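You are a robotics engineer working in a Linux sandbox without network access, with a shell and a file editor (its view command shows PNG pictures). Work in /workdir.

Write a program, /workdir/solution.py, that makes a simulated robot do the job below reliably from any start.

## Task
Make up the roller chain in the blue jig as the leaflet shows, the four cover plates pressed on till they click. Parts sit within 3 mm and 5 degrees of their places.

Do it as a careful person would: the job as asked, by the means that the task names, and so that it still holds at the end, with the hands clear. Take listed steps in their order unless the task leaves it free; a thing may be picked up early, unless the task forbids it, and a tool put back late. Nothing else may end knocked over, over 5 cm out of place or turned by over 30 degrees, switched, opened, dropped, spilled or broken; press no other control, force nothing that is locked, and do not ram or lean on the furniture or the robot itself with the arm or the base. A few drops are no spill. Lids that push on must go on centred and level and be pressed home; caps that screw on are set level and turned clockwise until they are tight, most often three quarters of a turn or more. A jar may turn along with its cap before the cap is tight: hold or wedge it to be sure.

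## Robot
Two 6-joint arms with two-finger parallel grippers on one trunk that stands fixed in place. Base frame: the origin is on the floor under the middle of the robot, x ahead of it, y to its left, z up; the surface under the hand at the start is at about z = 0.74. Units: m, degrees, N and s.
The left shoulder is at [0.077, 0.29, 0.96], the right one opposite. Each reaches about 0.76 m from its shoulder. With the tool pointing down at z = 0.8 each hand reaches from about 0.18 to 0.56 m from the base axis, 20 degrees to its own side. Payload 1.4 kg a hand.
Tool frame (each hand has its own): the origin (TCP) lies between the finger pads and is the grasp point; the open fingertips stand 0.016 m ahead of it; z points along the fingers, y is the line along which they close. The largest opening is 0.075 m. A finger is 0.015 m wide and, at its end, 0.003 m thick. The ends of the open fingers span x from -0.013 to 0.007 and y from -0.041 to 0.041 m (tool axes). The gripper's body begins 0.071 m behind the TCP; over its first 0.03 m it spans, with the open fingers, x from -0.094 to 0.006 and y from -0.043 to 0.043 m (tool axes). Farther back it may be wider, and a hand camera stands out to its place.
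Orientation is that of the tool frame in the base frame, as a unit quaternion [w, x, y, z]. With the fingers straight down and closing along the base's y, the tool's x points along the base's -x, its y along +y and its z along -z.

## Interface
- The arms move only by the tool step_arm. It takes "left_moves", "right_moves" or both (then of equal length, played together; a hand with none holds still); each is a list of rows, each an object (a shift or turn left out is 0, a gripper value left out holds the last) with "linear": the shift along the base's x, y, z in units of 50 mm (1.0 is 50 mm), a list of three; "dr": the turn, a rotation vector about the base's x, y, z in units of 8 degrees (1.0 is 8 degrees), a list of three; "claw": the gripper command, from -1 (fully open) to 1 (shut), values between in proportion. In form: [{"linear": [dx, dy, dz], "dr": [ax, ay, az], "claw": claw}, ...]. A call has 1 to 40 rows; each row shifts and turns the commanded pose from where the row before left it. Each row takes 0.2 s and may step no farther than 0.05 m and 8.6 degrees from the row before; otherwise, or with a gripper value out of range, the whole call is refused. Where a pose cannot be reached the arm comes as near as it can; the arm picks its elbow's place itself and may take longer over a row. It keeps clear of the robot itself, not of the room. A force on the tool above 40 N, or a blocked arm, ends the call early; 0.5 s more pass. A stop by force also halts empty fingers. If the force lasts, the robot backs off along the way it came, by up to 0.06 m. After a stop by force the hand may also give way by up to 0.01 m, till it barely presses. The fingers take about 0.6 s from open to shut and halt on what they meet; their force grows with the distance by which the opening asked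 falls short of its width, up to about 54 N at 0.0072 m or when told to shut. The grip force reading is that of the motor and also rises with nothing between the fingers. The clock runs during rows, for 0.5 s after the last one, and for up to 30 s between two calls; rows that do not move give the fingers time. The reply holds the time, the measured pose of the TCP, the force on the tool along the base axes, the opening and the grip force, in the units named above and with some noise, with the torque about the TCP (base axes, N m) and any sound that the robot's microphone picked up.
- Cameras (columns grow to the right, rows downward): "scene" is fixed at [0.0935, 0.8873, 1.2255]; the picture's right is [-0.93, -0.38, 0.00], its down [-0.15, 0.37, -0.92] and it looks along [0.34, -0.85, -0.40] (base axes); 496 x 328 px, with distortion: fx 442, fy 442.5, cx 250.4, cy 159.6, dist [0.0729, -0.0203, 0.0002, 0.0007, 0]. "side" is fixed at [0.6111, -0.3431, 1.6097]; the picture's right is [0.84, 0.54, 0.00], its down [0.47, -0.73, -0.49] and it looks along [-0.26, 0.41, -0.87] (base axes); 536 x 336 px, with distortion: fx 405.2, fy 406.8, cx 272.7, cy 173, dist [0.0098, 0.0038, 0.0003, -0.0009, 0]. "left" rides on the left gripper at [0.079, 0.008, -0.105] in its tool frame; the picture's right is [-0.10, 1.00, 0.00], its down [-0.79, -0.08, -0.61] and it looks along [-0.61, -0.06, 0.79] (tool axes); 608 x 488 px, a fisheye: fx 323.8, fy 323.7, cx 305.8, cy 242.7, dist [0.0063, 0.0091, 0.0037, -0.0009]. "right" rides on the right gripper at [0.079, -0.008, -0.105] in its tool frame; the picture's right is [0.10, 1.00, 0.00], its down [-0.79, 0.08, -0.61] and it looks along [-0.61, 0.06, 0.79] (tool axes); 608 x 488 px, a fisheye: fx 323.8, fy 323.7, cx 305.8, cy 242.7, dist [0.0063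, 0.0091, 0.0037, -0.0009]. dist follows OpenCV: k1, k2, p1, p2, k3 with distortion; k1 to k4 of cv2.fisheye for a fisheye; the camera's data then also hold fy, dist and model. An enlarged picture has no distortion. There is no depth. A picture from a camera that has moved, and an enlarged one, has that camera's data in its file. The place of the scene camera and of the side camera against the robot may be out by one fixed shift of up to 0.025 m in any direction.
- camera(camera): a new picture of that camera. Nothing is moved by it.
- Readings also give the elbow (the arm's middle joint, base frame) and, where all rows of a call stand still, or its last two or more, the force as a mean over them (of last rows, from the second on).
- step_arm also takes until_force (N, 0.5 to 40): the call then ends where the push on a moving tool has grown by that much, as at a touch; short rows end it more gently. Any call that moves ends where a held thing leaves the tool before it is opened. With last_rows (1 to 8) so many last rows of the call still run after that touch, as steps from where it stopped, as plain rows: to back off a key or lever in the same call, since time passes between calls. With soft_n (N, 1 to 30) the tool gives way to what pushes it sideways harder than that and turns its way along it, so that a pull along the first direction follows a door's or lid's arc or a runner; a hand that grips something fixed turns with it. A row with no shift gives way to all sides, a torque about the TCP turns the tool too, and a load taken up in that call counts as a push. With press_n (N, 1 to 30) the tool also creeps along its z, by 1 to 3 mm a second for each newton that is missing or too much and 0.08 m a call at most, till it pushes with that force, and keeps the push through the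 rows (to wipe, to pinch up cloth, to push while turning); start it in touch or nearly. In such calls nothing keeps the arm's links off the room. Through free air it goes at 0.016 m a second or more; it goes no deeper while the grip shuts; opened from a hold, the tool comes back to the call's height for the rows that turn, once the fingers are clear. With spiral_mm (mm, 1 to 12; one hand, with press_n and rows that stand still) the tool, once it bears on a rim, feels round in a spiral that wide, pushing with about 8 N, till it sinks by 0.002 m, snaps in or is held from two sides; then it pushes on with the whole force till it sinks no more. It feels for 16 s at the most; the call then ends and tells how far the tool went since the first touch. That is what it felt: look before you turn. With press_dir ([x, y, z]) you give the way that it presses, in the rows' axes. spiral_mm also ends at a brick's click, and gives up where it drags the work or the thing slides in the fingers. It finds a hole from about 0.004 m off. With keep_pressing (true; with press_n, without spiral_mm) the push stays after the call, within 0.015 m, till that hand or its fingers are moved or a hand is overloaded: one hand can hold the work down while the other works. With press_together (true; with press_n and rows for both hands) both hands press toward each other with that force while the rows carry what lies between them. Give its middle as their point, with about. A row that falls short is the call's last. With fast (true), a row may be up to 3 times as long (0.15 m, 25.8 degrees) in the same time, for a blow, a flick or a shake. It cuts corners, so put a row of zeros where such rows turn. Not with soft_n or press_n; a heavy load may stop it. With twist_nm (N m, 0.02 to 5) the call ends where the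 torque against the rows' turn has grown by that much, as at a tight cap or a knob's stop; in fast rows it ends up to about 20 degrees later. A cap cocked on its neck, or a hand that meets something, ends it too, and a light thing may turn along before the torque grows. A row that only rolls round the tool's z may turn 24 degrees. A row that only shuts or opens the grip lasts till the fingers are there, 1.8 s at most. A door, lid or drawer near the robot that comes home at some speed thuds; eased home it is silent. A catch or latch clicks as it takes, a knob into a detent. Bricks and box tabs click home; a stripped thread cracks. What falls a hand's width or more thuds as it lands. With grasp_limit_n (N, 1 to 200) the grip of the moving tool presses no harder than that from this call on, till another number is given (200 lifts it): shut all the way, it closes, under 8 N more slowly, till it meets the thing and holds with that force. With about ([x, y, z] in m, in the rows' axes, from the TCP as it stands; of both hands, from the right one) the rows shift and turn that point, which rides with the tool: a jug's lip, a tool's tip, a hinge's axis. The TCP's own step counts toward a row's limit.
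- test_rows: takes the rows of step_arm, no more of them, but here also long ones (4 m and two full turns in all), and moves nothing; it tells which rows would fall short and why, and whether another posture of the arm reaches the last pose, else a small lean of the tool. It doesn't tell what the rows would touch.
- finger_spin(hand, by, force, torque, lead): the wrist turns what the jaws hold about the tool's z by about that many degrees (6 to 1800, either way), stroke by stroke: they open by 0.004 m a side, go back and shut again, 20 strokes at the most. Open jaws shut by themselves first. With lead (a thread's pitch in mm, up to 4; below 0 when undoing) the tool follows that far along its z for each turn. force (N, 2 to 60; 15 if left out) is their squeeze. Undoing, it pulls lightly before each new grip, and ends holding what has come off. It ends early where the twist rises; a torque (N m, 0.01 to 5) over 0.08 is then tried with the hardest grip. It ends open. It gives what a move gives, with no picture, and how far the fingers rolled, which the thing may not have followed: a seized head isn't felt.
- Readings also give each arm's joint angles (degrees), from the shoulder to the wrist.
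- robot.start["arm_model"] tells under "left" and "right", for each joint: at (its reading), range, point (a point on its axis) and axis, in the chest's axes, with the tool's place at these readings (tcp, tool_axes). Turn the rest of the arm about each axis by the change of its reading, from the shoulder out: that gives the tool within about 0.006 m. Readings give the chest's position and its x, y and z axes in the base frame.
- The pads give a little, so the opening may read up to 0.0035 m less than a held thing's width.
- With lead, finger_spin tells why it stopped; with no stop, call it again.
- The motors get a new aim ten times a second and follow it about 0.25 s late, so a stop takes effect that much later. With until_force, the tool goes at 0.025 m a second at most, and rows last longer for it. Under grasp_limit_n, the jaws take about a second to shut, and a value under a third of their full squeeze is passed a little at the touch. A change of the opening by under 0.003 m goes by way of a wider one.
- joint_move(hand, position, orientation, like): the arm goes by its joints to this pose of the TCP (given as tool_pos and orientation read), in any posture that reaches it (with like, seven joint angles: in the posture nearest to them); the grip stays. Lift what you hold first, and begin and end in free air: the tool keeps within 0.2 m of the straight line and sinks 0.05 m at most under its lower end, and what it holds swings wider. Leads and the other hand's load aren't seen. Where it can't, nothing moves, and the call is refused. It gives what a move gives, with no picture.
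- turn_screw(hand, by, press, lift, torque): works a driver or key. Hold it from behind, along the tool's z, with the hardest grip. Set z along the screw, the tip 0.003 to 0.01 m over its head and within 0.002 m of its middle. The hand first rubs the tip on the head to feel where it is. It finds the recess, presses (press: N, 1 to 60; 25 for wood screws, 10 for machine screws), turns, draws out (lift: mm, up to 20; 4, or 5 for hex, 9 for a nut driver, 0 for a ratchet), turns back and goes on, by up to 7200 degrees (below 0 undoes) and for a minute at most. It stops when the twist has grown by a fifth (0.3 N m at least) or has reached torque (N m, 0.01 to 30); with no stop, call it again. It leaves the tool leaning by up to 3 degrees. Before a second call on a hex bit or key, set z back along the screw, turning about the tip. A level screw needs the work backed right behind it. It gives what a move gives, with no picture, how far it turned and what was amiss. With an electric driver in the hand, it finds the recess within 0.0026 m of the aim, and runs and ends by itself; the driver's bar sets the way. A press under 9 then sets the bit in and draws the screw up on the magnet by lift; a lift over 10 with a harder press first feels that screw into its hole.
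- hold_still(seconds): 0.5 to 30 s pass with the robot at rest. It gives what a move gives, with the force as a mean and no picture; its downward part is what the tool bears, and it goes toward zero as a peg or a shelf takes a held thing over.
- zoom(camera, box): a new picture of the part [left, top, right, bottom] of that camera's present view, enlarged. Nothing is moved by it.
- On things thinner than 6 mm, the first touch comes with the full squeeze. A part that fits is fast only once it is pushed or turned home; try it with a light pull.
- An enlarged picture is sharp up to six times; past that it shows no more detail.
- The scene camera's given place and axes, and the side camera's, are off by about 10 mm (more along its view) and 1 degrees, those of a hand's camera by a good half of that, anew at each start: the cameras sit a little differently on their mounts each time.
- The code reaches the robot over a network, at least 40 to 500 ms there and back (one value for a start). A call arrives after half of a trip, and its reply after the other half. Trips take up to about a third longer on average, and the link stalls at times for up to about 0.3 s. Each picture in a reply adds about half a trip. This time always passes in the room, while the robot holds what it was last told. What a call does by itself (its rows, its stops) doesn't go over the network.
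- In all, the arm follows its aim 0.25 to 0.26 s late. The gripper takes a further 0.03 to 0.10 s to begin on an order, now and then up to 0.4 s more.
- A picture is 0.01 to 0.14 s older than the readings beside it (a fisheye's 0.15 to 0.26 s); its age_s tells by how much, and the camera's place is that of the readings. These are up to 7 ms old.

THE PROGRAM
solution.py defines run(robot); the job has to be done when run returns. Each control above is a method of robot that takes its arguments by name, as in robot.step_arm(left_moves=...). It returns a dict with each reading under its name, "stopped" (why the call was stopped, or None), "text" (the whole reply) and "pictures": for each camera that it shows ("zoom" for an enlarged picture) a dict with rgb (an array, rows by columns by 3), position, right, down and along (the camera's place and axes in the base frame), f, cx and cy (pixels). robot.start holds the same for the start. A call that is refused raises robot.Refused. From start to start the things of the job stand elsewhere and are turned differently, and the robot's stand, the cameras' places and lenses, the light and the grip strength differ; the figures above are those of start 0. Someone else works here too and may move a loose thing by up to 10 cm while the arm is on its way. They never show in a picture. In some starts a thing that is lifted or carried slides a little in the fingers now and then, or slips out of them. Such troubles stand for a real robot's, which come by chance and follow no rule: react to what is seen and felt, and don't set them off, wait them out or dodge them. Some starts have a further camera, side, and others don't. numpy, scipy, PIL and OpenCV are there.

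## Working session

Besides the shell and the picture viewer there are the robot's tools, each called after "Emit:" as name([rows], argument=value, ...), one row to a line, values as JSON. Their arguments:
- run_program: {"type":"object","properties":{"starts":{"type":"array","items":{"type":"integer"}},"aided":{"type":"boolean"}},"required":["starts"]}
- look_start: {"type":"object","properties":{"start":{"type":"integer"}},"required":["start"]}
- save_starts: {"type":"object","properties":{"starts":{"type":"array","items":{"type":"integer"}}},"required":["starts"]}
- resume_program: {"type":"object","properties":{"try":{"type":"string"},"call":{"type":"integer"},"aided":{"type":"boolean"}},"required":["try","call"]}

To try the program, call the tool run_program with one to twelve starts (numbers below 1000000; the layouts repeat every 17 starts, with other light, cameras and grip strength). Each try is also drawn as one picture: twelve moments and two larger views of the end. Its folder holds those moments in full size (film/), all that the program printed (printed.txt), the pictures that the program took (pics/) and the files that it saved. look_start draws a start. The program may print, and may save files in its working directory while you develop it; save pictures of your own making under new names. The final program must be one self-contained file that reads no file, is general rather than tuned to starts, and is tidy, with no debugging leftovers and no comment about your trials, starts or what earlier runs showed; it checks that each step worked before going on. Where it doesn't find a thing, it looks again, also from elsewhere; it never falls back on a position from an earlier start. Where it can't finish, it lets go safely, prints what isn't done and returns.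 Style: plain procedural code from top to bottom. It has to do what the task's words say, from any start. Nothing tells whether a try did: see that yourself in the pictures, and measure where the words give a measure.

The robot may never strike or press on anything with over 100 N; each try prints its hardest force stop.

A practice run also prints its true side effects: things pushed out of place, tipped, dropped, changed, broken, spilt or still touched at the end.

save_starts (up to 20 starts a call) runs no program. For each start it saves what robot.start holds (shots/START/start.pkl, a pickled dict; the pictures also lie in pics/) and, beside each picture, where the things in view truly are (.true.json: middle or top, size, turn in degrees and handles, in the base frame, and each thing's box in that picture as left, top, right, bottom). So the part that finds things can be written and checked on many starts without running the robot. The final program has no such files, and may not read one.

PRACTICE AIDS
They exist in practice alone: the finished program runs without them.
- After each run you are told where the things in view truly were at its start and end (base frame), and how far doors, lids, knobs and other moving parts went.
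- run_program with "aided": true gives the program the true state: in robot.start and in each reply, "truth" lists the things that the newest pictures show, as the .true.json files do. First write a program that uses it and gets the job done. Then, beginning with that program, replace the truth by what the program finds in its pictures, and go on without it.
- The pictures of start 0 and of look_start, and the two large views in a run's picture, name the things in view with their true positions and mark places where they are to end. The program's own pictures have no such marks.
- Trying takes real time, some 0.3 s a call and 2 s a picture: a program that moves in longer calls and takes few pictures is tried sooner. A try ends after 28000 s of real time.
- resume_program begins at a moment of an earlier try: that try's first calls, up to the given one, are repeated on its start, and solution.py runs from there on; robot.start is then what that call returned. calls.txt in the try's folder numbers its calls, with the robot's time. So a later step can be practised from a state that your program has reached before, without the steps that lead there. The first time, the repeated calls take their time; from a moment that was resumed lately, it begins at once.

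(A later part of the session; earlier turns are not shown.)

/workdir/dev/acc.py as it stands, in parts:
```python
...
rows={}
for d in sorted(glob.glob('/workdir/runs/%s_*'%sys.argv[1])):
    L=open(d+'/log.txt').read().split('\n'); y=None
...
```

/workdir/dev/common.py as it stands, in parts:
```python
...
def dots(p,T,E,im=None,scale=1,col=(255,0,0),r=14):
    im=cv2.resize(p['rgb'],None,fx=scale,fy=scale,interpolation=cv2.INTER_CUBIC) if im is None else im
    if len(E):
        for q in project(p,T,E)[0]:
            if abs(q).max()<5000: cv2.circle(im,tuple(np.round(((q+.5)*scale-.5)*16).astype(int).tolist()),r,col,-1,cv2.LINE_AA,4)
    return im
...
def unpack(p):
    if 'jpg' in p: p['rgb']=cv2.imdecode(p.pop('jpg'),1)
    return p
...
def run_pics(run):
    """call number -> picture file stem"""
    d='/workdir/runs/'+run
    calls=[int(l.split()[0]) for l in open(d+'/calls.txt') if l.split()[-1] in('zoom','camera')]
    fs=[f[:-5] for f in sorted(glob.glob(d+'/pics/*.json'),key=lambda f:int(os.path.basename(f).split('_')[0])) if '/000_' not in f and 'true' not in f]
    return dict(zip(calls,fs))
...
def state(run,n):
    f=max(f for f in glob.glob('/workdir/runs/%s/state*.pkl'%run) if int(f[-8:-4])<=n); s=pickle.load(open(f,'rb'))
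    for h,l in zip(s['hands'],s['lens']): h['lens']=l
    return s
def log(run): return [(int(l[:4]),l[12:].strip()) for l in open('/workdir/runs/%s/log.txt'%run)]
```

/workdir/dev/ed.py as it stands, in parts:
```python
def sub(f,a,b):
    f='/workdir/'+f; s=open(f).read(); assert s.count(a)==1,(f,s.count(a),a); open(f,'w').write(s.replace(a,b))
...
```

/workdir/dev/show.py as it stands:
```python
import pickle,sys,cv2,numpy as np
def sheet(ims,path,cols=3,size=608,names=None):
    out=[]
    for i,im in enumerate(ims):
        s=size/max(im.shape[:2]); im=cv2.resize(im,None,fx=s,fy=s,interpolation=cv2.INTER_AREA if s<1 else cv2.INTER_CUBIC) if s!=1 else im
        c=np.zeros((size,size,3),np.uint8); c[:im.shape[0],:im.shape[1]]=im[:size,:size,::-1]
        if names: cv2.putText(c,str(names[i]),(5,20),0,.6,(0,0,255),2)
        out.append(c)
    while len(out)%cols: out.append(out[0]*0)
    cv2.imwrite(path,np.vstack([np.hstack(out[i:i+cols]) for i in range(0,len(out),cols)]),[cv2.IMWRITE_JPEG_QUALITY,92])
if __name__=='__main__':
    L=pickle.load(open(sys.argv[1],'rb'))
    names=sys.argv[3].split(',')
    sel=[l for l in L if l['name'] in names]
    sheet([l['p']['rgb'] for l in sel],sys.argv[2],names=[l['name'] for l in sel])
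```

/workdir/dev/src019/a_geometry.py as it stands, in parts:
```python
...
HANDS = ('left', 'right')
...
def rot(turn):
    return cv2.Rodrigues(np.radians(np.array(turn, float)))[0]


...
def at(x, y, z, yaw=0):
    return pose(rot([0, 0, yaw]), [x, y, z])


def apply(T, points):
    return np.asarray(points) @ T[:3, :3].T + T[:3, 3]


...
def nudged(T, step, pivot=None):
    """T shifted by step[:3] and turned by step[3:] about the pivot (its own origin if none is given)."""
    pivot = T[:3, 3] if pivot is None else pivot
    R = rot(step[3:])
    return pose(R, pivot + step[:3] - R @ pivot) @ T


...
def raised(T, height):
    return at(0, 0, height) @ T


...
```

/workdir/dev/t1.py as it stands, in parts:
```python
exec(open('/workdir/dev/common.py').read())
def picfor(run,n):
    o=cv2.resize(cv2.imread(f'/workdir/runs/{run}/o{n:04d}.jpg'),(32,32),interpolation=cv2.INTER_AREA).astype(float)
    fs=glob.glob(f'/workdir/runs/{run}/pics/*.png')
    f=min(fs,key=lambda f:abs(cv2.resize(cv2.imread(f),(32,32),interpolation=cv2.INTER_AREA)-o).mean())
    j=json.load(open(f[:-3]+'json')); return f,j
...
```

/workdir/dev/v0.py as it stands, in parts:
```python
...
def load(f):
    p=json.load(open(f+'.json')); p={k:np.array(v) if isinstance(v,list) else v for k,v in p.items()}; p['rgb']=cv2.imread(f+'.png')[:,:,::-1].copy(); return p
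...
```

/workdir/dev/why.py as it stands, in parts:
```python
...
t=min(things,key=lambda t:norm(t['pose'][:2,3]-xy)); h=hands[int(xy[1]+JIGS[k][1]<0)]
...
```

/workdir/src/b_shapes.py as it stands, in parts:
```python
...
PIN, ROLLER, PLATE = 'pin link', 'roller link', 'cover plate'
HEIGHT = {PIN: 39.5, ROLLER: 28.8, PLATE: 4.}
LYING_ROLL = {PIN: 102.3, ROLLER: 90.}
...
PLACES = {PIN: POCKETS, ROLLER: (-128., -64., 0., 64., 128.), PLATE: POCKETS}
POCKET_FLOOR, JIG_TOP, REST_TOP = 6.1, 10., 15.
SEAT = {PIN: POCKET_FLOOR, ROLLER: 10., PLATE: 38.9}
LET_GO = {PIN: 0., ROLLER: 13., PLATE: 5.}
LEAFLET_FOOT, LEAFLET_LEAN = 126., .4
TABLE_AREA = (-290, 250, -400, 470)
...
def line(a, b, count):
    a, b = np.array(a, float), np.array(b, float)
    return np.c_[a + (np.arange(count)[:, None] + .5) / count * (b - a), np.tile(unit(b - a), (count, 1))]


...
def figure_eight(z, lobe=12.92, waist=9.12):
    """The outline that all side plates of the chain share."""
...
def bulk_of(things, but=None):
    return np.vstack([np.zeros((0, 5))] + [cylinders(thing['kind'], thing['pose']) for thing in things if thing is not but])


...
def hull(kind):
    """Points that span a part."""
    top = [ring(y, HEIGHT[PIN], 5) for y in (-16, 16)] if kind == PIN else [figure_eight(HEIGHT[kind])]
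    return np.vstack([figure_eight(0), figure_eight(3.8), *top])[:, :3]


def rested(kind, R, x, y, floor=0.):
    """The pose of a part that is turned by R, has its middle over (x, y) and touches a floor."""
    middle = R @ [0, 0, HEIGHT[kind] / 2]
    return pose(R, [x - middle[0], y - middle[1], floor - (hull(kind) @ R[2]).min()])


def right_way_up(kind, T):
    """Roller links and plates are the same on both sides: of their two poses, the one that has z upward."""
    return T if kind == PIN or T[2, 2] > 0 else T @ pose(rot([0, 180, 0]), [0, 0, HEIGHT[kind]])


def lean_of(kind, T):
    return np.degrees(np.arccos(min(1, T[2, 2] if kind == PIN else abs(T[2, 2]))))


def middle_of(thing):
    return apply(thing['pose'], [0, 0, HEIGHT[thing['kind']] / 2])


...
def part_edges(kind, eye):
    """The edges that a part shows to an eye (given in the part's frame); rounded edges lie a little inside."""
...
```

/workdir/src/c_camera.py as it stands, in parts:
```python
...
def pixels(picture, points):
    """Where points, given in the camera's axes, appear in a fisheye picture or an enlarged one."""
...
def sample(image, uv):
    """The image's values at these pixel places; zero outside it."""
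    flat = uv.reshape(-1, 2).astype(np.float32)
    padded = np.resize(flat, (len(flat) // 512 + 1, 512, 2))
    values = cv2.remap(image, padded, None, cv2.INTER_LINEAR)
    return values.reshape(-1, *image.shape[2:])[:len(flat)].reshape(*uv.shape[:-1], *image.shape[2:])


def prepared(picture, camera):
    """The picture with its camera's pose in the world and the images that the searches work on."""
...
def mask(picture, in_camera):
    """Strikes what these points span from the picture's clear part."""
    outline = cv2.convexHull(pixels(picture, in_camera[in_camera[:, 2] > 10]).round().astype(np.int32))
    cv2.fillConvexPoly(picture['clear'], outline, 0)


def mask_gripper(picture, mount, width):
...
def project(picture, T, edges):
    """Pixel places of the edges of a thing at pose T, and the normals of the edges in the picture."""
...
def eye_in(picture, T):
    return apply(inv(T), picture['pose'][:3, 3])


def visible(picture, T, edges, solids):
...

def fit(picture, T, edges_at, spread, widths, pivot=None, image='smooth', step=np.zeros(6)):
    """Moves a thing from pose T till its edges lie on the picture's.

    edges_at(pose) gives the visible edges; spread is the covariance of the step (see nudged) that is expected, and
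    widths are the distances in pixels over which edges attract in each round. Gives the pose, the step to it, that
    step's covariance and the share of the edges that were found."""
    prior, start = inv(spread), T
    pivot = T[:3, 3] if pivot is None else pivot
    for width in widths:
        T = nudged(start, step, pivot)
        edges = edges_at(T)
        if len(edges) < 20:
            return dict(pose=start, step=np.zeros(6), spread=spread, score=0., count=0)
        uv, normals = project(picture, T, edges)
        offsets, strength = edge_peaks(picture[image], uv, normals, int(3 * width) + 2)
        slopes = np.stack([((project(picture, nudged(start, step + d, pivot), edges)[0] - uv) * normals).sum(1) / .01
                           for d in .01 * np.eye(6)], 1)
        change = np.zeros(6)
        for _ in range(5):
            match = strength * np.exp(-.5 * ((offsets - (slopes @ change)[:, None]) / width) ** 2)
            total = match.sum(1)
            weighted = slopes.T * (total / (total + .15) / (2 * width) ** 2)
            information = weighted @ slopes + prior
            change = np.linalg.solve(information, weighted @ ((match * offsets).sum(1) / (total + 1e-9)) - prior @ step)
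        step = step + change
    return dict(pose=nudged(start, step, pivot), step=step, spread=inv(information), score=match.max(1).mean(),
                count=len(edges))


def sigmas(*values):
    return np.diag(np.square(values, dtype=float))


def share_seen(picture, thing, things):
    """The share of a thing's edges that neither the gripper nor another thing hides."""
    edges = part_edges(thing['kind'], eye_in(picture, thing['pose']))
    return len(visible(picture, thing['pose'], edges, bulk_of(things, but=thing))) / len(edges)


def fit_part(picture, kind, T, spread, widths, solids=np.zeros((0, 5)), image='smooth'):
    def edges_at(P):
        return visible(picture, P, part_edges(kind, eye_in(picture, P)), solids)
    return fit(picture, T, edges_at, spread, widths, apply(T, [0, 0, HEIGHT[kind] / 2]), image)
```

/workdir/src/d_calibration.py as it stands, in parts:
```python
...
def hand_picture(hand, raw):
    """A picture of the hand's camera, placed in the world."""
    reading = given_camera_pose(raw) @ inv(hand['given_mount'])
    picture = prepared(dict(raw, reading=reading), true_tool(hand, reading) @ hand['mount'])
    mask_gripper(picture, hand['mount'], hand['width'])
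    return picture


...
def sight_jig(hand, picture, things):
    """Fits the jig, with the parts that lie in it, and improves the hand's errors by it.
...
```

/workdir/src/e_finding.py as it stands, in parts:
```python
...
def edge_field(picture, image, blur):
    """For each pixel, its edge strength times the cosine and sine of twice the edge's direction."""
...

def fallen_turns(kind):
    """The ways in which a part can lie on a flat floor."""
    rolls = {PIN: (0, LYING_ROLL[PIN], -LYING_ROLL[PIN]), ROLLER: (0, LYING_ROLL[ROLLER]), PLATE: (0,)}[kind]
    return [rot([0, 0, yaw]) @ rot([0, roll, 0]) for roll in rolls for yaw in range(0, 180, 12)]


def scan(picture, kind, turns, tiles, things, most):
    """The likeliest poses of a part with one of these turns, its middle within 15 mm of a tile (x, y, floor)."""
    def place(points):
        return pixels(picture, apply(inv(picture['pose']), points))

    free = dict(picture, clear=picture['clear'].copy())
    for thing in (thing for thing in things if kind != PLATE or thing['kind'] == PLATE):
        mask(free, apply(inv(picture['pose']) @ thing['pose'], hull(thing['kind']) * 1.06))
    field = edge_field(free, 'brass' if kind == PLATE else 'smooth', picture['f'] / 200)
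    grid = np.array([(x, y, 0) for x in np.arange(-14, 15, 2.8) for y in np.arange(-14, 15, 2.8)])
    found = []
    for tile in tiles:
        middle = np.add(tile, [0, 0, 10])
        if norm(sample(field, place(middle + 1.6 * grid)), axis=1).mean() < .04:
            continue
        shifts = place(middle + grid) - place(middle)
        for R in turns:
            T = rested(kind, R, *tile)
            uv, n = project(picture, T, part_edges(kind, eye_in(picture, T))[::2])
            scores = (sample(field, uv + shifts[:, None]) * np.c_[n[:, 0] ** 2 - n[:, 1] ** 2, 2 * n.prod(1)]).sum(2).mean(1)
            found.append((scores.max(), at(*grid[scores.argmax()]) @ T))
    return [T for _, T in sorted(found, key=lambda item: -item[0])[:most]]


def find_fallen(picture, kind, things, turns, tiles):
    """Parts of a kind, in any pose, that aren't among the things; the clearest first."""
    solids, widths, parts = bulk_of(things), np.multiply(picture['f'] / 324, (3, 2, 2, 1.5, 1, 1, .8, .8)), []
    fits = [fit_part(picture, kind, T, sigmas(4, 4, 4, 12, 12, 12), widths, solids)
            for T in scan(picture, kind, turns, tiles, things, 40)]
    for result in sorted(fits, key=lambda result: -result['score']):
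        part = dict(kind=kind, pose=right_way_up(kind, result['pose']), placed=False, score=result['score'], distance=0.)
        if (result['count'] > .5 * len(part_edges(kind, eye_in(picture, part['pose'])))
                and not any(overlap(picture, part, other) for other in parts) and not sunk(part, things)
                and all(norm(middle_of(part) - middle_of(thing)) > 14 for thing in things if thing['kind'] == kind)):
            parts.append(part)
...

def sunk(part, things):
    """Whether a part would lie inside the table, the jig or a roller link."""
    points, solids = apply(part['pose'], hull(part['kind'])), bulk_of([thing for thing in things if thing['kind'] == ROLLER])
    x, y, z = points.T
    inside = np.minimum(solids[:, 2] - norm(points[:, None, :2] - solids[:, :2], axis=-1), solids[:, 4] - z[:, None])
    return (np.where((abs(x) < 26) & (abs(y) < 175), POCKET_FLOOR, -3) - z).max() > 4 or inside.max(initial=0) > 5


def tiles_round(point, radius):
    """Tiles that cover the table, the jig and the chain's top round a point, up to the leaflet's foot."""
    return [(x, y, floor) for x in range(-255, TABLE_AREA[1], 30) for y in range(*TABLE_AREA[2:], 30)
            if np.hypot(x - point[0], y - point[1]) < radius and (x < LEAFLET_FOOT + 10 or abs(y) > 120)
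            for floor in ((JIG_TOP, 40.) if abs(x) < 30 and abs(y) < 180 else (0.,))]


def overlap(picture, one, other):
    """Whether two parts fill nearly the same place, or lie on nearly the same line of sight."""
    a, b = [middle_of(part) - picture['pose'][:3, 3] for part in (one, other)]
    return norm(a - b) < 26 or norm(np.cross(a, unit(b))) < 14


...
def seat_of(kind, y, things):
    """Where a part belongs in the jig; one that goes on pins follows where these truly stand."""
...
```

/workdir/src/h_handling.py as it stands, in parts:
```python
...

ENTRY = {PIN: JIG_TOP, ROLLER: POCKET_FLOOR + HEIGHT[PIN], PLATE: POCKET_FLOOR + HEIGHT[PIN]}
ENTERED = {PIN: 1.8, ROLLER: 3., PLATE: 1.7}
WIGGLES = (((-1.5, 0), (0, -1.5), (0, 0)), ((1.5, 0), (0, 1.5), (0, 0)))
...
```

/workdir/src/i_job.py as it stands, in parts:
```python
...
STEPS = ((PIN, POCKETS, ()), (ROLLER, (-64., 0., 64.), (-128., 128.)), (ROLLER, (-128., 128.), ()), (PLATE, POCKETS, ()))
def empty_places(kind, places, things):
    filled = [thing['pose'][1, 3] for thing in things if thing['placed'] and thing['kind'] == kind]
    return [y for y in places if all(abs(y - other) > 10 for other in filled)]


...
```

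View /workdir/dev/a.jpg

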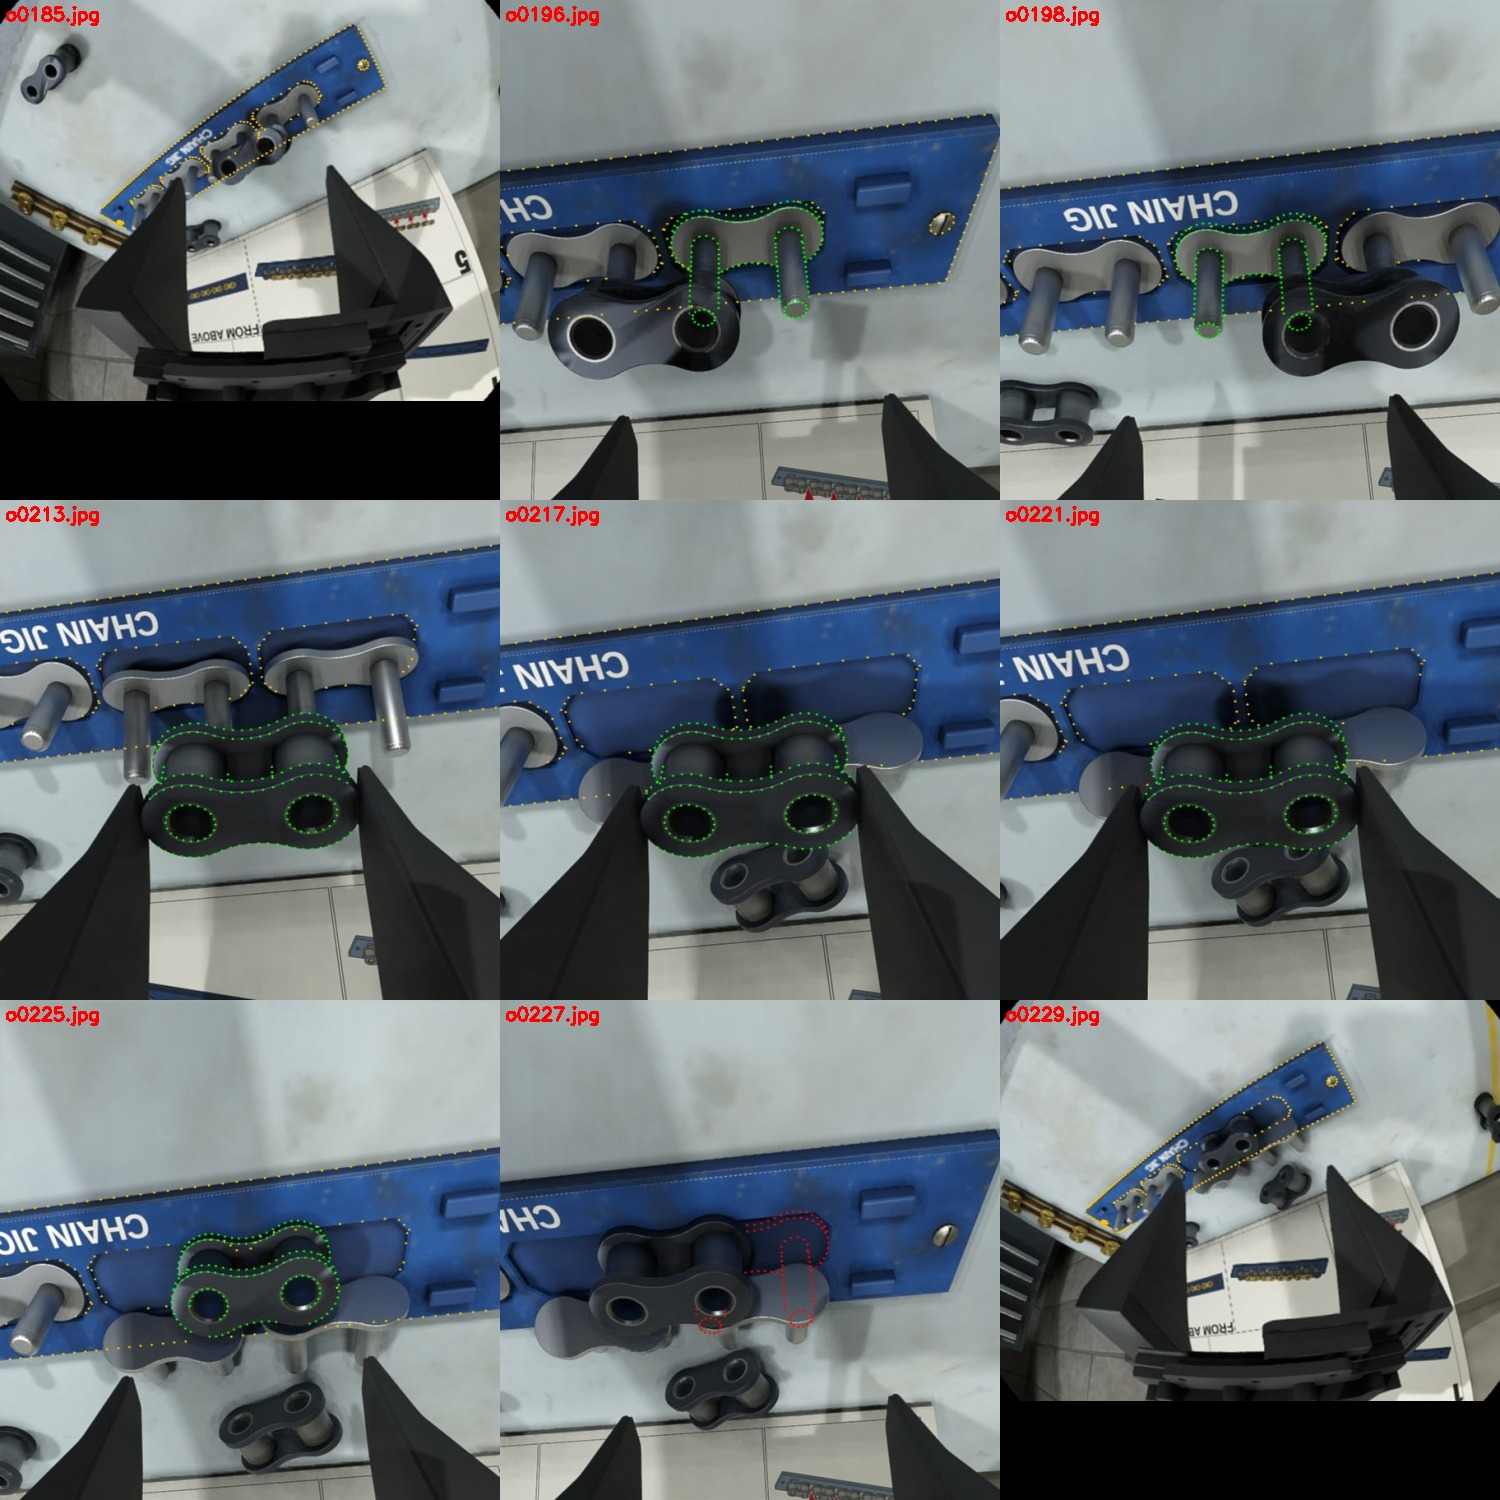

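```bash
cd /workdir && cat > dev/fset.py <<'E'
# builds the test set for the search of lost parts
exec(open('/workdir/dev/common.py').read())
import os
cases=[]
for d in sorted(sum([glob.glob('/workdir/runs/%s_*'%a) for a in sys.argv[2:]],[])):
    calls=[int(l.split()[0]) for l in open(d+'/calls.txt') if len(l.split())>3 and l.split()[3] in('zoom','camera')]
    pics=sorted((f for f in glob.glob(d+'/pics/*.png') if not os.path.basename(f).startswith('000')),key=lambda f:int(os.path.basename(f).split('_')[0]))
    if len(calls)!=len(pics): print(d,len(calls),len(pics)); continue
    pic=dict(zip(calls,pics)); states=sorted(int(f[-8:-4]) for f in glob.glob(d+'/state*.pkl'))
    L=open(d+'/log.txt').read().split('\n'); kind=None; taken=None; mode=None; cnt=0
    for l in L:
        if not l.strip(): continue
        n=int(l[:4]); t=l[12:].strip()
        if m:=re.match(r'take \w+ (\w+ \w+) \((\S+) (\S+) ',t): taken=(m[1],float(m[2]),float(m[3]))
        if m:=re.match(r'seek (\w+ \w+)',t): kind=m[1]; mode='seek'; cnt=0
        if t.startswith('survey'): mode='survey'; cnt=0
        if t.startswith('<find_fallen'):
            cnt+=1
            if mode=='survey' and cnt>3: continue
            sn=max(s for s in states if s<n); s=pickle.load(open(d+'/state%04d.pkl'%sn,'rb')); things=s['things']
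            if mode=='seek':
                things=[x for x in things if not(x['kind']==taken[0] and norm(x['pose'][:2,3]-taken[1:])<1)]
            else: kind=[k for k,p,_ in STEPS if empty_places(k,p,things)][0]
            f=pic[n]; name='left' if 'left' in f else 'right'; i=HANDS.index(name); h=s['hands'][i]; h['width']=75.
            raw=json.load(open(f[:-3]+'json')); raw={k:np.array(v) if isinstance(v,list) else v for k,v in raw.items()}
            raw['rgb']=np.ascontiguousarray(cv2.imread(f)[...,::-1])
            p=hand_picture(h,raw); sight_jig(h,p,things)
            ok,jpg=cv2.imencode('.png',raw.pop('rgb'))
            cases.append(dict(id=d.split('/')[-1]+'@%d'%n,kind=kind,mode=mode,raw=dict(raw,jpg=jpg),pose=p['pose'],mount=h['mount'],things=things,old=t))
print(len(cases))
for k in range(0,len(cases),60): pickle.dump(cases[k:k+60],open('/workdir/dev/%s%d.pkl'%(sys.argv[1],k//60),'wb'))
E
OMP_NUM_THREADS=1 timeout 560 python3 dev/fset.py fset 019 023; ls -la dev/fset*
```

```text
92
-rw-r--r-- 1 agent agent     2185 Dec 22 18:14 dev/fset.py
-rw-r--r-- 1 agent agent 24996156 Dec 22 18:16 dev/fset0.pkl
-rw-r--r-- 1 agent agent 13177398 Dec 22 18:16 dev/fset1.pkl
```

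```bash
cd /workdir && cat dev/ed.py && cp -r src dev/src023 && cat > dev/e1.py <<'E'
exec(open('/workdir/dev/ed.py').read())
sub('c_camera','''    outline = cv2.convexHull(pixels(picture, in_camera[in_camera[:, 2] > 10]).round().astype(np.int32))
    cv2.fillConvexPoly(picture['clear'], outline, 0)''','''    ahead = in_camera[in_camera[:, 2] > 10]
    if len(ahead):
        cv2.fillConvexPoly(picture['clear'], cv2.convexHull(pixels(picture, ahead).round().astype(np.int32)), 0)''')
sub('c_camera','''score=0., count=0)''','''score=0., even=0., count=0)''')
sub('c_camera','''    return dict(pose=nudged(start, step, pivot), step=step, spread=inv(information), score=match.max(1).mean(),
                count=len(edges))''','''    return dict(pose=nudged(start, step, pivot), step=step, spread=inv(information), score=match.max(1).mean(),
                even=np.average(match.max(1), weights=1 / ((normals @ normals.T) ** 8).sum(1)), count=len(edges))''')
sub('c_camera','''step's covariance and the share of the edges that were found."""''','''step's covariance and the share of the edges that were found: as it is (score), and with each direction of edge
    counting alike (even)."""''')
E
python3 dev/e1.py; cat > dev/ftest.py <<'E'
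exec(open('/workdir/dev/common.py').read())
cases=sum([pickle.load(open(f,'rb')) for f in sorted(glob.glob('/workdir/dev/fset?.pkl'))],[])
part=int(sys.argv[1]); out=[]
for c in cases[part::2]:
    p=prepared(unpack(dict(c['raw'])),c['pose']); mask_gripper(p,c['mount'],75.)
    t=time.time(); tl=(c['pose']@inv(c['mount']))[:3,3]
    fs=find_fallen(p,c['kind'],c['things'],tl)
    out.append((c['id'],fs[:3],time.time()-t))
pickle.dump(out,open('/workdir/dev/fout%d.pkl'%part,'wb'))
E
cat > dev/fshow.py <<'E'
exec(open('/workdir/dev/common.py').read())
cases=sum([pickle.load(open(f,'rb')) for f in sorted(glob.glob('/workdir/dev/fset?.pkl'))],[])
out={o[0]:o for k in (0,1) for o in pickle.load(open('/workdir/dev/fout%d.pkl'%k,'rb'))}
ims=[];names=[]
for c in cases:
    _,fs,t=out[c['id']]
    print(c['id'][:3]+c['id'][9:],c['mode'][:2],c['kind'][0],'%.0fs'%t,' '.join('%.2f(%d,%d,%d l%d)'%(f['score'],*middle_of(f),lean_of(f['kind'],f['pose'])) for f in fs[:2]),'| old',c['old'][13:].split(')')[0])
    if fs and fs[0]['score']>float(sys.argv[1]):
        p=dict(unpack(dict(c['raw'])),pose=c['pose']); f=fs[0]
        im=dots(p,f['pose'],part_edges(f['kind'],eye_in(p,f['pose'])),scale=2,r=8)
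        u,v=(2*pixels(p,apply(inv(p['pose']),middle_of(f)))).astype(int); im=np.pad(im,((140,140),(140,140),(0,0)))
        ims.append(im[max(v,0):max(v,0)+280,max(u,0):max(u,0)+280]); names.append('%s %.2f'%(c['id'][9:],f['score']))
sheet(ims,'/workdir/dev/a.jpg',cols=9,size=210,names=names)
E
```

```text
def sub(f,a,b):
    f='/workdir/'+f; s=open(f).read(); assert s.count(a)==1,(f,s.count(a),a); open(f,'w').write(s.replace(a,b))
def between(f,a,b,new):
    f='/workdir/'+f; s=open(f).read(); i=s.index(a); j=s.index(b,i+1) if b else len(s); open(f,'w').write(s[:i]+new+s[j:])Traceback (most recent call last):
  File "/workdir/dev/e1.py", line 2, in <module>
    sub('c_camera','''    outline = cv2.convexHull(pixels(picture, in_camera[in_camera[:, 2] > 10]).round().astype(np.int32))
    ~~~^^^^^^^^^^^^^^^^^^^^^^^^^^^^^^^^^^^^^^^^^^^^^^^^^^^^^^^^^^^^^^^^^^^^^^^^^^^^^^^^^^^^^^^^^^^^^^^^^^^^^^^^^^^^^^^^^^^^^^
        cv2.fillConvexPoly(picture['clear'], outline, 0)''','''    ahead = in_camera[in_camera[:, 2] > 10]
        ^^^^^^^^^^^^^^^^^^^^^^^^^^^^^^^^^^^^^^^^^^^^^^^^^^^^^^^^^^^^^^^^^^^^^^^^^^^^^^^^^^^^^^^^^^^^^^^^^^
        if len(ahead):
        ^^^^^^^^^^^^^^
            cv2.fillConvexPoly(picture['clear'], cv2.convexHull(pixels(picture, ahead).round().astype(np.int32)), 0)''')
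            ^^^^^^^^^^^^^^^^^^^^^^^^^^^^^^^^^^^^^^^^^^^^^^^^^^^^^^^^^^^^^^^^^^^^^^^^^^^^^^^^^^^^^^^^^^^^^^^^^^^^^^^^^^^^
  File "<string>", line 2, in sub
FileNotFoundError: [Errno 2] No such file or directory: '/workdir/c_camera'
```

```bash
cd /workdir && cat > dev/ed.py <<'E'
def _f(f): return '/workdir/'+f if '/' in f else '/workdir/src/%s.py'%f
def sub(f,a,b):
    f=_f(f); s=open(f).read(); assert s.count(a)==1,(f,s.count(a),a); open(f,'w').write(s.replace(a,b))
def between(f,a,b,new):
    f=_f(f); s=open(f).read(); i=s.index(a); j=s.index(b,i+1) if b else len(s); open(f,'w').write(s[:i]+new+s[j:])
E
python3 dev/e1.py; cat > dev/e2.py <<'E'
exec(open('/workdir/dev/ed.py').read())
sub('c_camera','''even=np.average(match.max(1), weights=1 / ((normals @ normals.T) ** 8).sum(1))''','''even=match.max(1) @ evenly(normals)''')
sub('c_camera','''def fit(picture, T, edges_at''','''def evenly(normals):
    """Weights for edges with which each direction counts alike."""
    weights = 1 / ((normals @ normals.T) ** 8).sum(1)
    return weights / weights.sum()


def fit(picture, T, edges_at''')
sub('b_shapes','''def rested(kind''','''@cache
def inner_points(kind):
    plates = [figure_eight(z)[::2, :3] * [.75, .9, 1] for z in ((2.4, 26.4) if kind == ROLLER else (2.,))]
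    return np.vstack(plates + [line([0, y, 5], [0, y, 37], 12)[:, :3] for y in (-16, 16) if kind == PIN])


def rested(kind''')
between('e_finding','def fallen_turns','def sunk(','''def fallen_turns(kind):
    """The ways in which a part can lie on a flat floor; a plate may also lean on something."""
    leans = {PIN: ((0, 0), (0, LYING_ROLL[PIN]), (0, -LYING_ROLL[PIN])), ROLLER: ((0, 0), (0, LYING_ROLL[ROLLER])),
             PLATE: ((0, 0), (22, 0), (-22, 0), (50, 0), (-50, 0), (0, 35), (0, -35))}[kind]
    return [rot([0, 0, yaw]) @ rot([*lean, 0]) for lean in leans for yaw in range(0, 180, 12)]


def tiles_round(point, radius):
    """Tiles (x, y, floor) that cover the table, the jig and the chain's top round a point, up to the leaflet's foot."""
    return [(x, y, floor) for x in range(-255, TABLE_AREA[1], 30) for y in range(*TABLE_AREA[2:], 30)
            if np.hypot(x - point[0], y - point[1]) < radius and (x < LEAFLET_FOOT + 10 or abs(y) > 120)
            for floor in ((JIG_TOP, 40.) if abs(x) < 30 and abs(y) < 180 else (0.,))]


def scan(picture, kind, things, point):
    """The likeliest poses of a part that has fallen near a point."""
    def place(points):
        return pixels(picture, apply(inv(picture['pose']), points))

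    free = dict(picture, clear=picture['clear'].copy())
    for thing in (thing for thing in things if kind != PLATE or thing['kind'] == PLATE):
        mask(free, apply(inv(picture['pose']) @ thing['pose'], hull(thing['kind']) * 1.06))
    field = edge_field(free, 'brass' if kind == PLATE else 'smooth', picture['f'] / 200)
    grid = np.array([(x, y, 0) for x in np.arange(-14, 15, 2.8) for y in np.arange(-14, 15, 2.8)])
    found = []
    for tile in tiles_round(point, 230):
        middle = np.add(tile, [0, 0, 10])
        if norm(sample(field, place(middle + 1.6 * grid)), axis=1).mean() < .04:
            continue
        shifts, here = place(middle + grid) - place(middle), []
        for R in fallen_turns(kind):
            T = rested(kind, R, *tile)
            uv, n = project(picture, T, part_edges(kind, eye_in(picture, T))[::2])
            scores = (sample(field, uv + shifts[:, None]) * np.c_[n[:, 0] ** 2 - n[:, 1] ** 2, 2 * n.prod(1)]).sum(2) @ evenly(n)
            here.append((scores.max(), at(*grid[scores.argmax()]) @ T))
        found += sorted(here, key=lambda item: -item[0])[:6]
    return [T for _, T in sorted(found, key=lambda item: -item[0])[:40]]


def coloured(picture, kind, T, solids):
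    """Whether the picture has a kind's colour where a part at T would show."""
    uv = pixels(picture, apply(inv(picture['pose']) @ T, visible(picture, T, inner_points(kind), solids)))
    if len(uv) < 10:
        return False
    if kind == PLATE:
        return sample(picture['brass'], uv).mean() > 130
    red, green, blue = (sample(picture['smooth'], uv) / picture['white']).T
    return ((blue > .65 * red) & (blue < 1.8 * red + .05) & ((green < .7) | (kind == PIN))).mean() > .65


def believable(picture, part, things):
    """Whether a fitted part shows well enough, has its colour, and has room where it is."""
    return (share_seen(picture, part, things) > .5 and coloured(picture, part['kind'], part['pose'], bulk_of(things))
            and not sunk(part, things)
            and all(norm(middle_of(part) - middle_of(thing)) > 14 for thing in things if thing['kind'] == part['kind']))


def find_fallen(picture, kind, things, point):
    """Parts of a kind that aren't among the things and lie in any pose near a point, or over an empty place; the clearest first."""
    solids, parts = bulk_of(things), []
    guesses = scan(picture, kind, things, point) + [raised(seat_of(kind, y, things), z) for y in empty_places(kind, PLACES[kind], things)
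                                                    for z in np.arange(0, ENTRY[kind] - SEAT[kind] + 1, 7)]
    fits = [fit_part(picture, kind, T, sigmas(4, 4, 4, 12, 12, 12), (3, 2, 2, 1.5, 1, 1, .8, .8), solids) for T in guesses]
    for result in sorted(fits, key=lambda result: -result['even']):
        part = dict(kind=kind, pose=right_way_up(kind, result['pose']), placed=False, score=result['even'], distance=0.)
        if believable(picture, part, things) and not any(overlap(picture, part, other) for other in parts):
            parts.append(part)
    return parts


''')
between('e_finding','def tiles_round(point, radius):\n    """Tiles that','def overlap','')
sub('e_finding','def fallen_turns','@cache\ndef fallen_turns')
sub('h_handling','ENTRY = {PIN: JIG_TOP, ROLLER: POCKET_FLOOR + HEIGHT[PIN], PLATE: POCKET_FLOOR + HEIGHT[PIN]}\n','')
sub('b_shapes','LET_GO = ','ENTRY = {PIN: JIG_TOP, ROLLER: POCKET_FLOOR + HEIGHT[PIN], PLATE: POCKET_FLOOR + HEIGHT[PIN]}\nLET_GO = ')
E
python3 dev/e2.py; export OMP_NUM_THREADS=1; (timeout 570 python3 dev/ftest.py 0 & timeout 570 python3 dev/ftest.py 1; wait); python3 dev/fshow.py .38
```

```text
01910@28 se p 6s 0.68(-100,226,23 l0) 0.42(-76,240,21 l2) | old 0.67(-100,226,23 l0
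01910@122 se p 8s 0.47(-50,75,8 l106) 0.36(-50,45,7 l106) | old 0.55(-51,76,10 l105
01910@231 se r 7s 0.60(89,18,13 l0) 0.34(124,18,14 l83) | old 0.72(-18,16,19 l79
01910@236 se r 5s 0.37(-23,3,27 l6) | old 0.45(-20,7,24 l86
01910@296 se c 1s 0.67(-82,-261,12 l27) | old 0.65(-76,-260,4 l25
01911@393 se c 3s 0.66(-17,314,23 l47) 0.64(23,314,23 l47) | old 0.83(-4,95,42 l26
01911@396 su c 0s  | old 
01911@398 su c 3s 0.62(21,334,21 l64) 0.61(140,328,23 l66) | old 0.23(-8,344,1 l10
01911@400 su c 3s 0.63(-13,330,26 l73) 0.61(18,329,25 l70) | old 0.25(33,344,1 l16
01911@435 su c 0s  | old 
01911@437 su c 3s 0.67(123,327,23 l67) 0.67(179,331,24 l65) | old 0.23(13,352,2 l17
01911@439 su c 3s 0.65(-15,330,25 l73) 0.59(-52,336,22 l71) | old 0.23(-5,353,0 l10
01911@475 su c 0s  | old 
01911@477 su c 3s 0.67(120,326,23 l67) 0.66(164,338,7 l65) | old 0.22(-7,344,0 l11
01911@479 su c 3s 0.70(-15,329,26 l73) 0.59(-52,335,22 l71) | old 0.23(-5,353,0 l8
01911@513 su c 0s  | old 
01911@515 su c 3s 0.66(164,338,7 l65) 0.66(120,332,21 l65) | old 0.22(-9,351,2 l9
01911@517 su c 3s 0.70(-12,329,25 l73) 0.51(-51,335,22 l71) | old 0.24(-3,353,0 l10
01913@209 se r 7s 0.66(-108,120,14 l1) 0.28(-229,-141,14 l84) | old 0.62(-109,121,14 l1
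01921@176 se p 7s 0.66(139,253,19 l1) 0.48(2,62,49 l103) | old 0.66(139,253,20 l1
01929@291 se c 2s 0.71(-98,-224,12 l5) | old 0.66(-96,-225,8 l7
0197@178 se r 7s 0.59(-154,-242,13 l0) 0.29(-134,-224,12 l4) | old 0.58(-155,-242,14 l0
0199@515 se c 3s 0.68(-86,-255,12 l4) 0.64(-52,-271,24 l52) | old 0.62(-83,-254,8 l8
0230@232 se r 5s 0.58(13,122,28 l13) | old 0.58(13,122,28 l13
0230@256 se r 5s 0.59(-97,198,15 l89) | old 0.58(-97,198,15 l89
0230@271 se r 6s 0.74(-32,255,14 l88) 0.58(-1,257,13 l86) | old 0.51(-7,256,13 l86
0230@276 su r 5s 0.57(-30,255,11 l89) | old 0.66(-230,-81,11 l85
02311@53 se p 6s 0.60(41,84,8 l118) 0.37(-52,-26,8 l116) | old 0.49(-51,-17,8 l116
02311@58 se p 6s 0.45(-80,399,7 l117) 0.39(-22,165,20 l83) | old 0.45(-34,18,45 l108
02311@62 se p 6s 0.44(-236,88,9 l110) 0.43(-236,118,9 l110) | old 0.54(-236,88,9 l110
02311@121 su p 6s 0.62(45,87,7 l117) 0.41(-20,4,31 l9) | old 0.61(45,87,7 l117
02312@72 se p 7s 0.69(12,29,29 l0) 0.40(15,1,30 l1) | old 0.77(149,31,9 l94
02312@120 su p 6s 0.52(-14,41,59 l6) 0.40(30,71,50 l114) | old 0.55(-14,41,59 l6
02312@125 su p 4s 0.39(-53,128,9 l117) 0.33(5,399,20 l4) | old 0.56(-53,129,10 l117
02312@130 su p 5s 0.48(-236,430,8 l96) 0.47(-236,389,7 l96) | old 0.66(-236,398,8 l96
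02312@187 se p 7s 0.65(43,35,9 l123) 0.52(-109,193,16 l11) | old 0.62(-50,-95,6 l111
02312@192 se p 7s 0.69(46,37,8 l118) 0.35(17,37,51 l113) | old 0.67(47,38,8 l118
02312@216 se p 6s 0.38(-253,237,12 l109) 0.37(-226,212,20 l6) | old 0.55(-27,107,47 l107
02312@221 se p 7s 0.33(-54,124,10 l120) 0.28(16,-130,49 l116) | old 0.64(-55,-138,11 l120
02312@226 se p 7s 0.44(165,-122,14 l93) 0.34(140,-116,7 l95) | old 0.59(162,-121,12 l93
02312@239 su p 6s 0.40(-240,31,9 l100) 0.40(-240,77,10 l100) | old 0.54(-238,106,11 l106
02312@244 su p 4s 0.38(-52,128,9 l118) 0.32(-6,203,10 l118) | old 0.55(-51,126,8 l118
02312@249 su p 5s 0.48(-235,417,7 l96) 0.48(-200,356,7 l86) | old 0.68(-236,399,8 l96
02314@169 se r 8s 0.60(88,99,13 l89) 0.30(-1,62,29 l13) | old 0.60(89,100,12 l89
02314@341 se c 2s 0.62(52,46,1 l15) 0.58(29,18,21 l51) | old 0.63(53,47,0 l15
02316@49 se p 8s 0.73(-100,28,9 l102) 0.40(-9,-171,21 l107) | old 0.74(-99,28,9 l102
02316@155 se r 7s 0.65(-2,62,25 l0) 0.33(-1,-62,23 l8) | old 0.55(177,134,10 l89
02316@236 se r 9s 0.57(-1,64,53 l1) 0.49(50,5,13 l0) | old 0.51(50,5,13 l0
02316@292 su r 6s 0.56(-2,63,55 l3) | old 0.56(1,63,52 l1
0232@146 se r 8s 0.37(-2,-62,26 l16) 0.31(0,-3,21 l3) | old 0.43(-11,-135,22 l89
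0232@149 se r 7s 0.70(-141,116,13 l89) 0.43(-3,0,29 l10) | old 0.70(-141,117,13 l89
0232@187 se r 8s 0.58(0,64,25 l2) 0.35(-2,2,25 l7) | old 0.45(-21,-113,54 l5
0232@190 se r 6s 0.59(-2,63,26 l0) 0.39(-21,1,23 l21) | old 0.91(-27,-95,18 l51
0232@230 se r 8s 0.30(-3,-64,28 l17) | old 0.52(0,-192,11 l88
0233@42 se p 7s 0.55(8,95,16 l106) 0.39(-17,93,17 l109) | old 0.56(8,95,17 l106
0233@58 se p 6s 0.75(-22,88,19 l89) 0.39(-81,-28,11 l107) | old 0.74(-21,88,19 l89
0233@71 se p 7s 0.77(-181,131,11 l103) 0.44(-172,-41,10 l116) | old 0.76(-181,131,10 l103
0233@110 se p 8s 0.65(-93,124,10 l102) 0.43(-171,-43,9 l106) | old 0.65(-93,124,10 l102
0233@115 se p 6s 0.69(-93,122,10 l103) 0.43(-170,-42,7 l117) | old 0.70(-93,122,11 l103
0234@72 se p 8s 0.65(5,-42,28 l1) 0.35(-49,-72,7 l108) | old 0.67(5,-42,28 l1
0236@55 se p 7s 0.67(-178,139,10 l102) 0.42(-236,-52,8 l98) | old 0.80(-237,157,8 l98
0236@317 se c 2s 0.64(-142,-252,13 l27) 0.50(-113,-265,4 l14) | old 0.48(-113,-265,4 l14
0236@320 se c 2s 0.72(-141,-251,23 l53) 0.51(-118,-263,9 l37) | old 0.47(-111,-264,4 l11
0236@323 se c 2s 0.64(-141,-252,12 l26) 0.48(-115,-258,10 l40) | old 0.45(-111,-262,5 l11
0236@336 se r 6s  | old 0.43(-60,-256,15 l82
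0236@342 su r 6s 0.55(-3,-63,27 l5) 0.34(-264,-54,14 l13) | old 0.56(-265,-102,18 l88
0236@347 su r 5s 0.61(0,-62,25 l0) 0.37(-4,404,11 l88) | old 0.47(-14,172,24 l80
0236@350 su r 6s 0.60(-1,-63,26 l1) 0.31(-252,121,14 l17) | old 0.54(-17,170,26 l76
0236@369 se r 6s 0.65(0,-64,24 l0) 0.38(-12,171,22 l80) | old 0.48(-21,173,26 l83
0236@382 su r 6s 0.57(0,-63,25 l4) 0.34(-262,-54,13 l13) | old 0.57(-268,-88,12 l89
0236@387 su r 5s 0.61(0,-63,25 l1) 0.39(-3,402,11 l81) | old 0.48(-15,170,24 l80
0236@390 su r 6s 0.59(-5,-61,28 l2) 0.26(-248,101,14 l81) | old 0.49(-22,171,26 l76
0236@410 se r 5s 0.63(0,-65,23 l4) 0.28(-13,380,14 l10) | old 0.46(-21,174,25 l83
0236@423 su r 6s 0.53(2,-63,25 l7) 0.33(-264,-47,17 l10) | old 0.60(-250,-139,19 l89
0236@428 su r 5s 0.62(-1,-63,26 l1) 0.30(-11,388,14 l12) | old 0.48(-14,170,23 l81
0236@431 su r 6s 0.58(-1,-62,27 l1) 0.34(-240,65,10 l88) | old 0.53(-19,171,27 l75
0236@498 su r 6s 0.57(-2,-64,26 l5) 0.35(-264,-54,14 l12) | old 0.55(-266,-102,17 l88
0236@503 su r 6s 0.62(0,-63,26 l1) 0.29(4,402,10 l8) | old 0.47(-14,171,24 l81
0236@506 su r 6s 0.56(-4,-60,29 l1) 0.30(-247,98,10 l89) | old 0.53(-20,171,27 l75
0239@90 se p 7s 0.41(64,54,11 l94) 0.39(207,193,13 l94) | old 0.51(8,-22,20 l111
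0239@116 su p 6s 0.47(36,61,10 l83) 0.47(28,74,43 l104) | old 0.58(61,54,7 l112
0239@121 su p 6s 0.58(34,63,11 l84) 0.35(-49,125,8 l106) | old 0.58(33,63,11 l84
0239@185 se r 8s 0.38(-3,-1,28 l16) 0.36(0,64,23 l13) | old 0.58(-24,42,25 l69
0239@190 se r 6s 0.46(0,59,45 l25) 0.39(-29,72,53 l6) | old 0.42(-31,167,51 l88
0239@193 se r 6s 0.42(-2,62,26 l5) 0.24(-19,380,16 l11) | old 0.48(-16,171,25 l75
0239@229 se p 6s 0.77(35,96,10 l104) 0.49(-18,-107,48 l109) | old 0.77(34,96,11 l104
0239@234 se p 6s 0.51(93,75,9 l103) 0.39(-21,-175,21 l99) | old 0.57(-50,138,9 l109
0239@339 su p 6s 0.59(92,73,11 l100) 0.41(29,70,48 l108) | old 0.57(92,73,11 l100
0239@344 su p 6s 0.46(107,68,9 l95) 0.41(-20,36,52 l88) | old 0.53(94,76,11 l93
0239@349 su p 5s 0.42(-51,90,8 l117) 0.37(-89,416,23 l13) | old 0.58(-51,90,8 l117
0239@387 se p 6s 0.66(-152,-94,12 l103) 0.44(-238,86,11 l97) | old 0.69(-152,-94,13 l103
0239@592 su r 5s 0.59(89,68,12 l88) | old 0.56(89,68,12 l88
```

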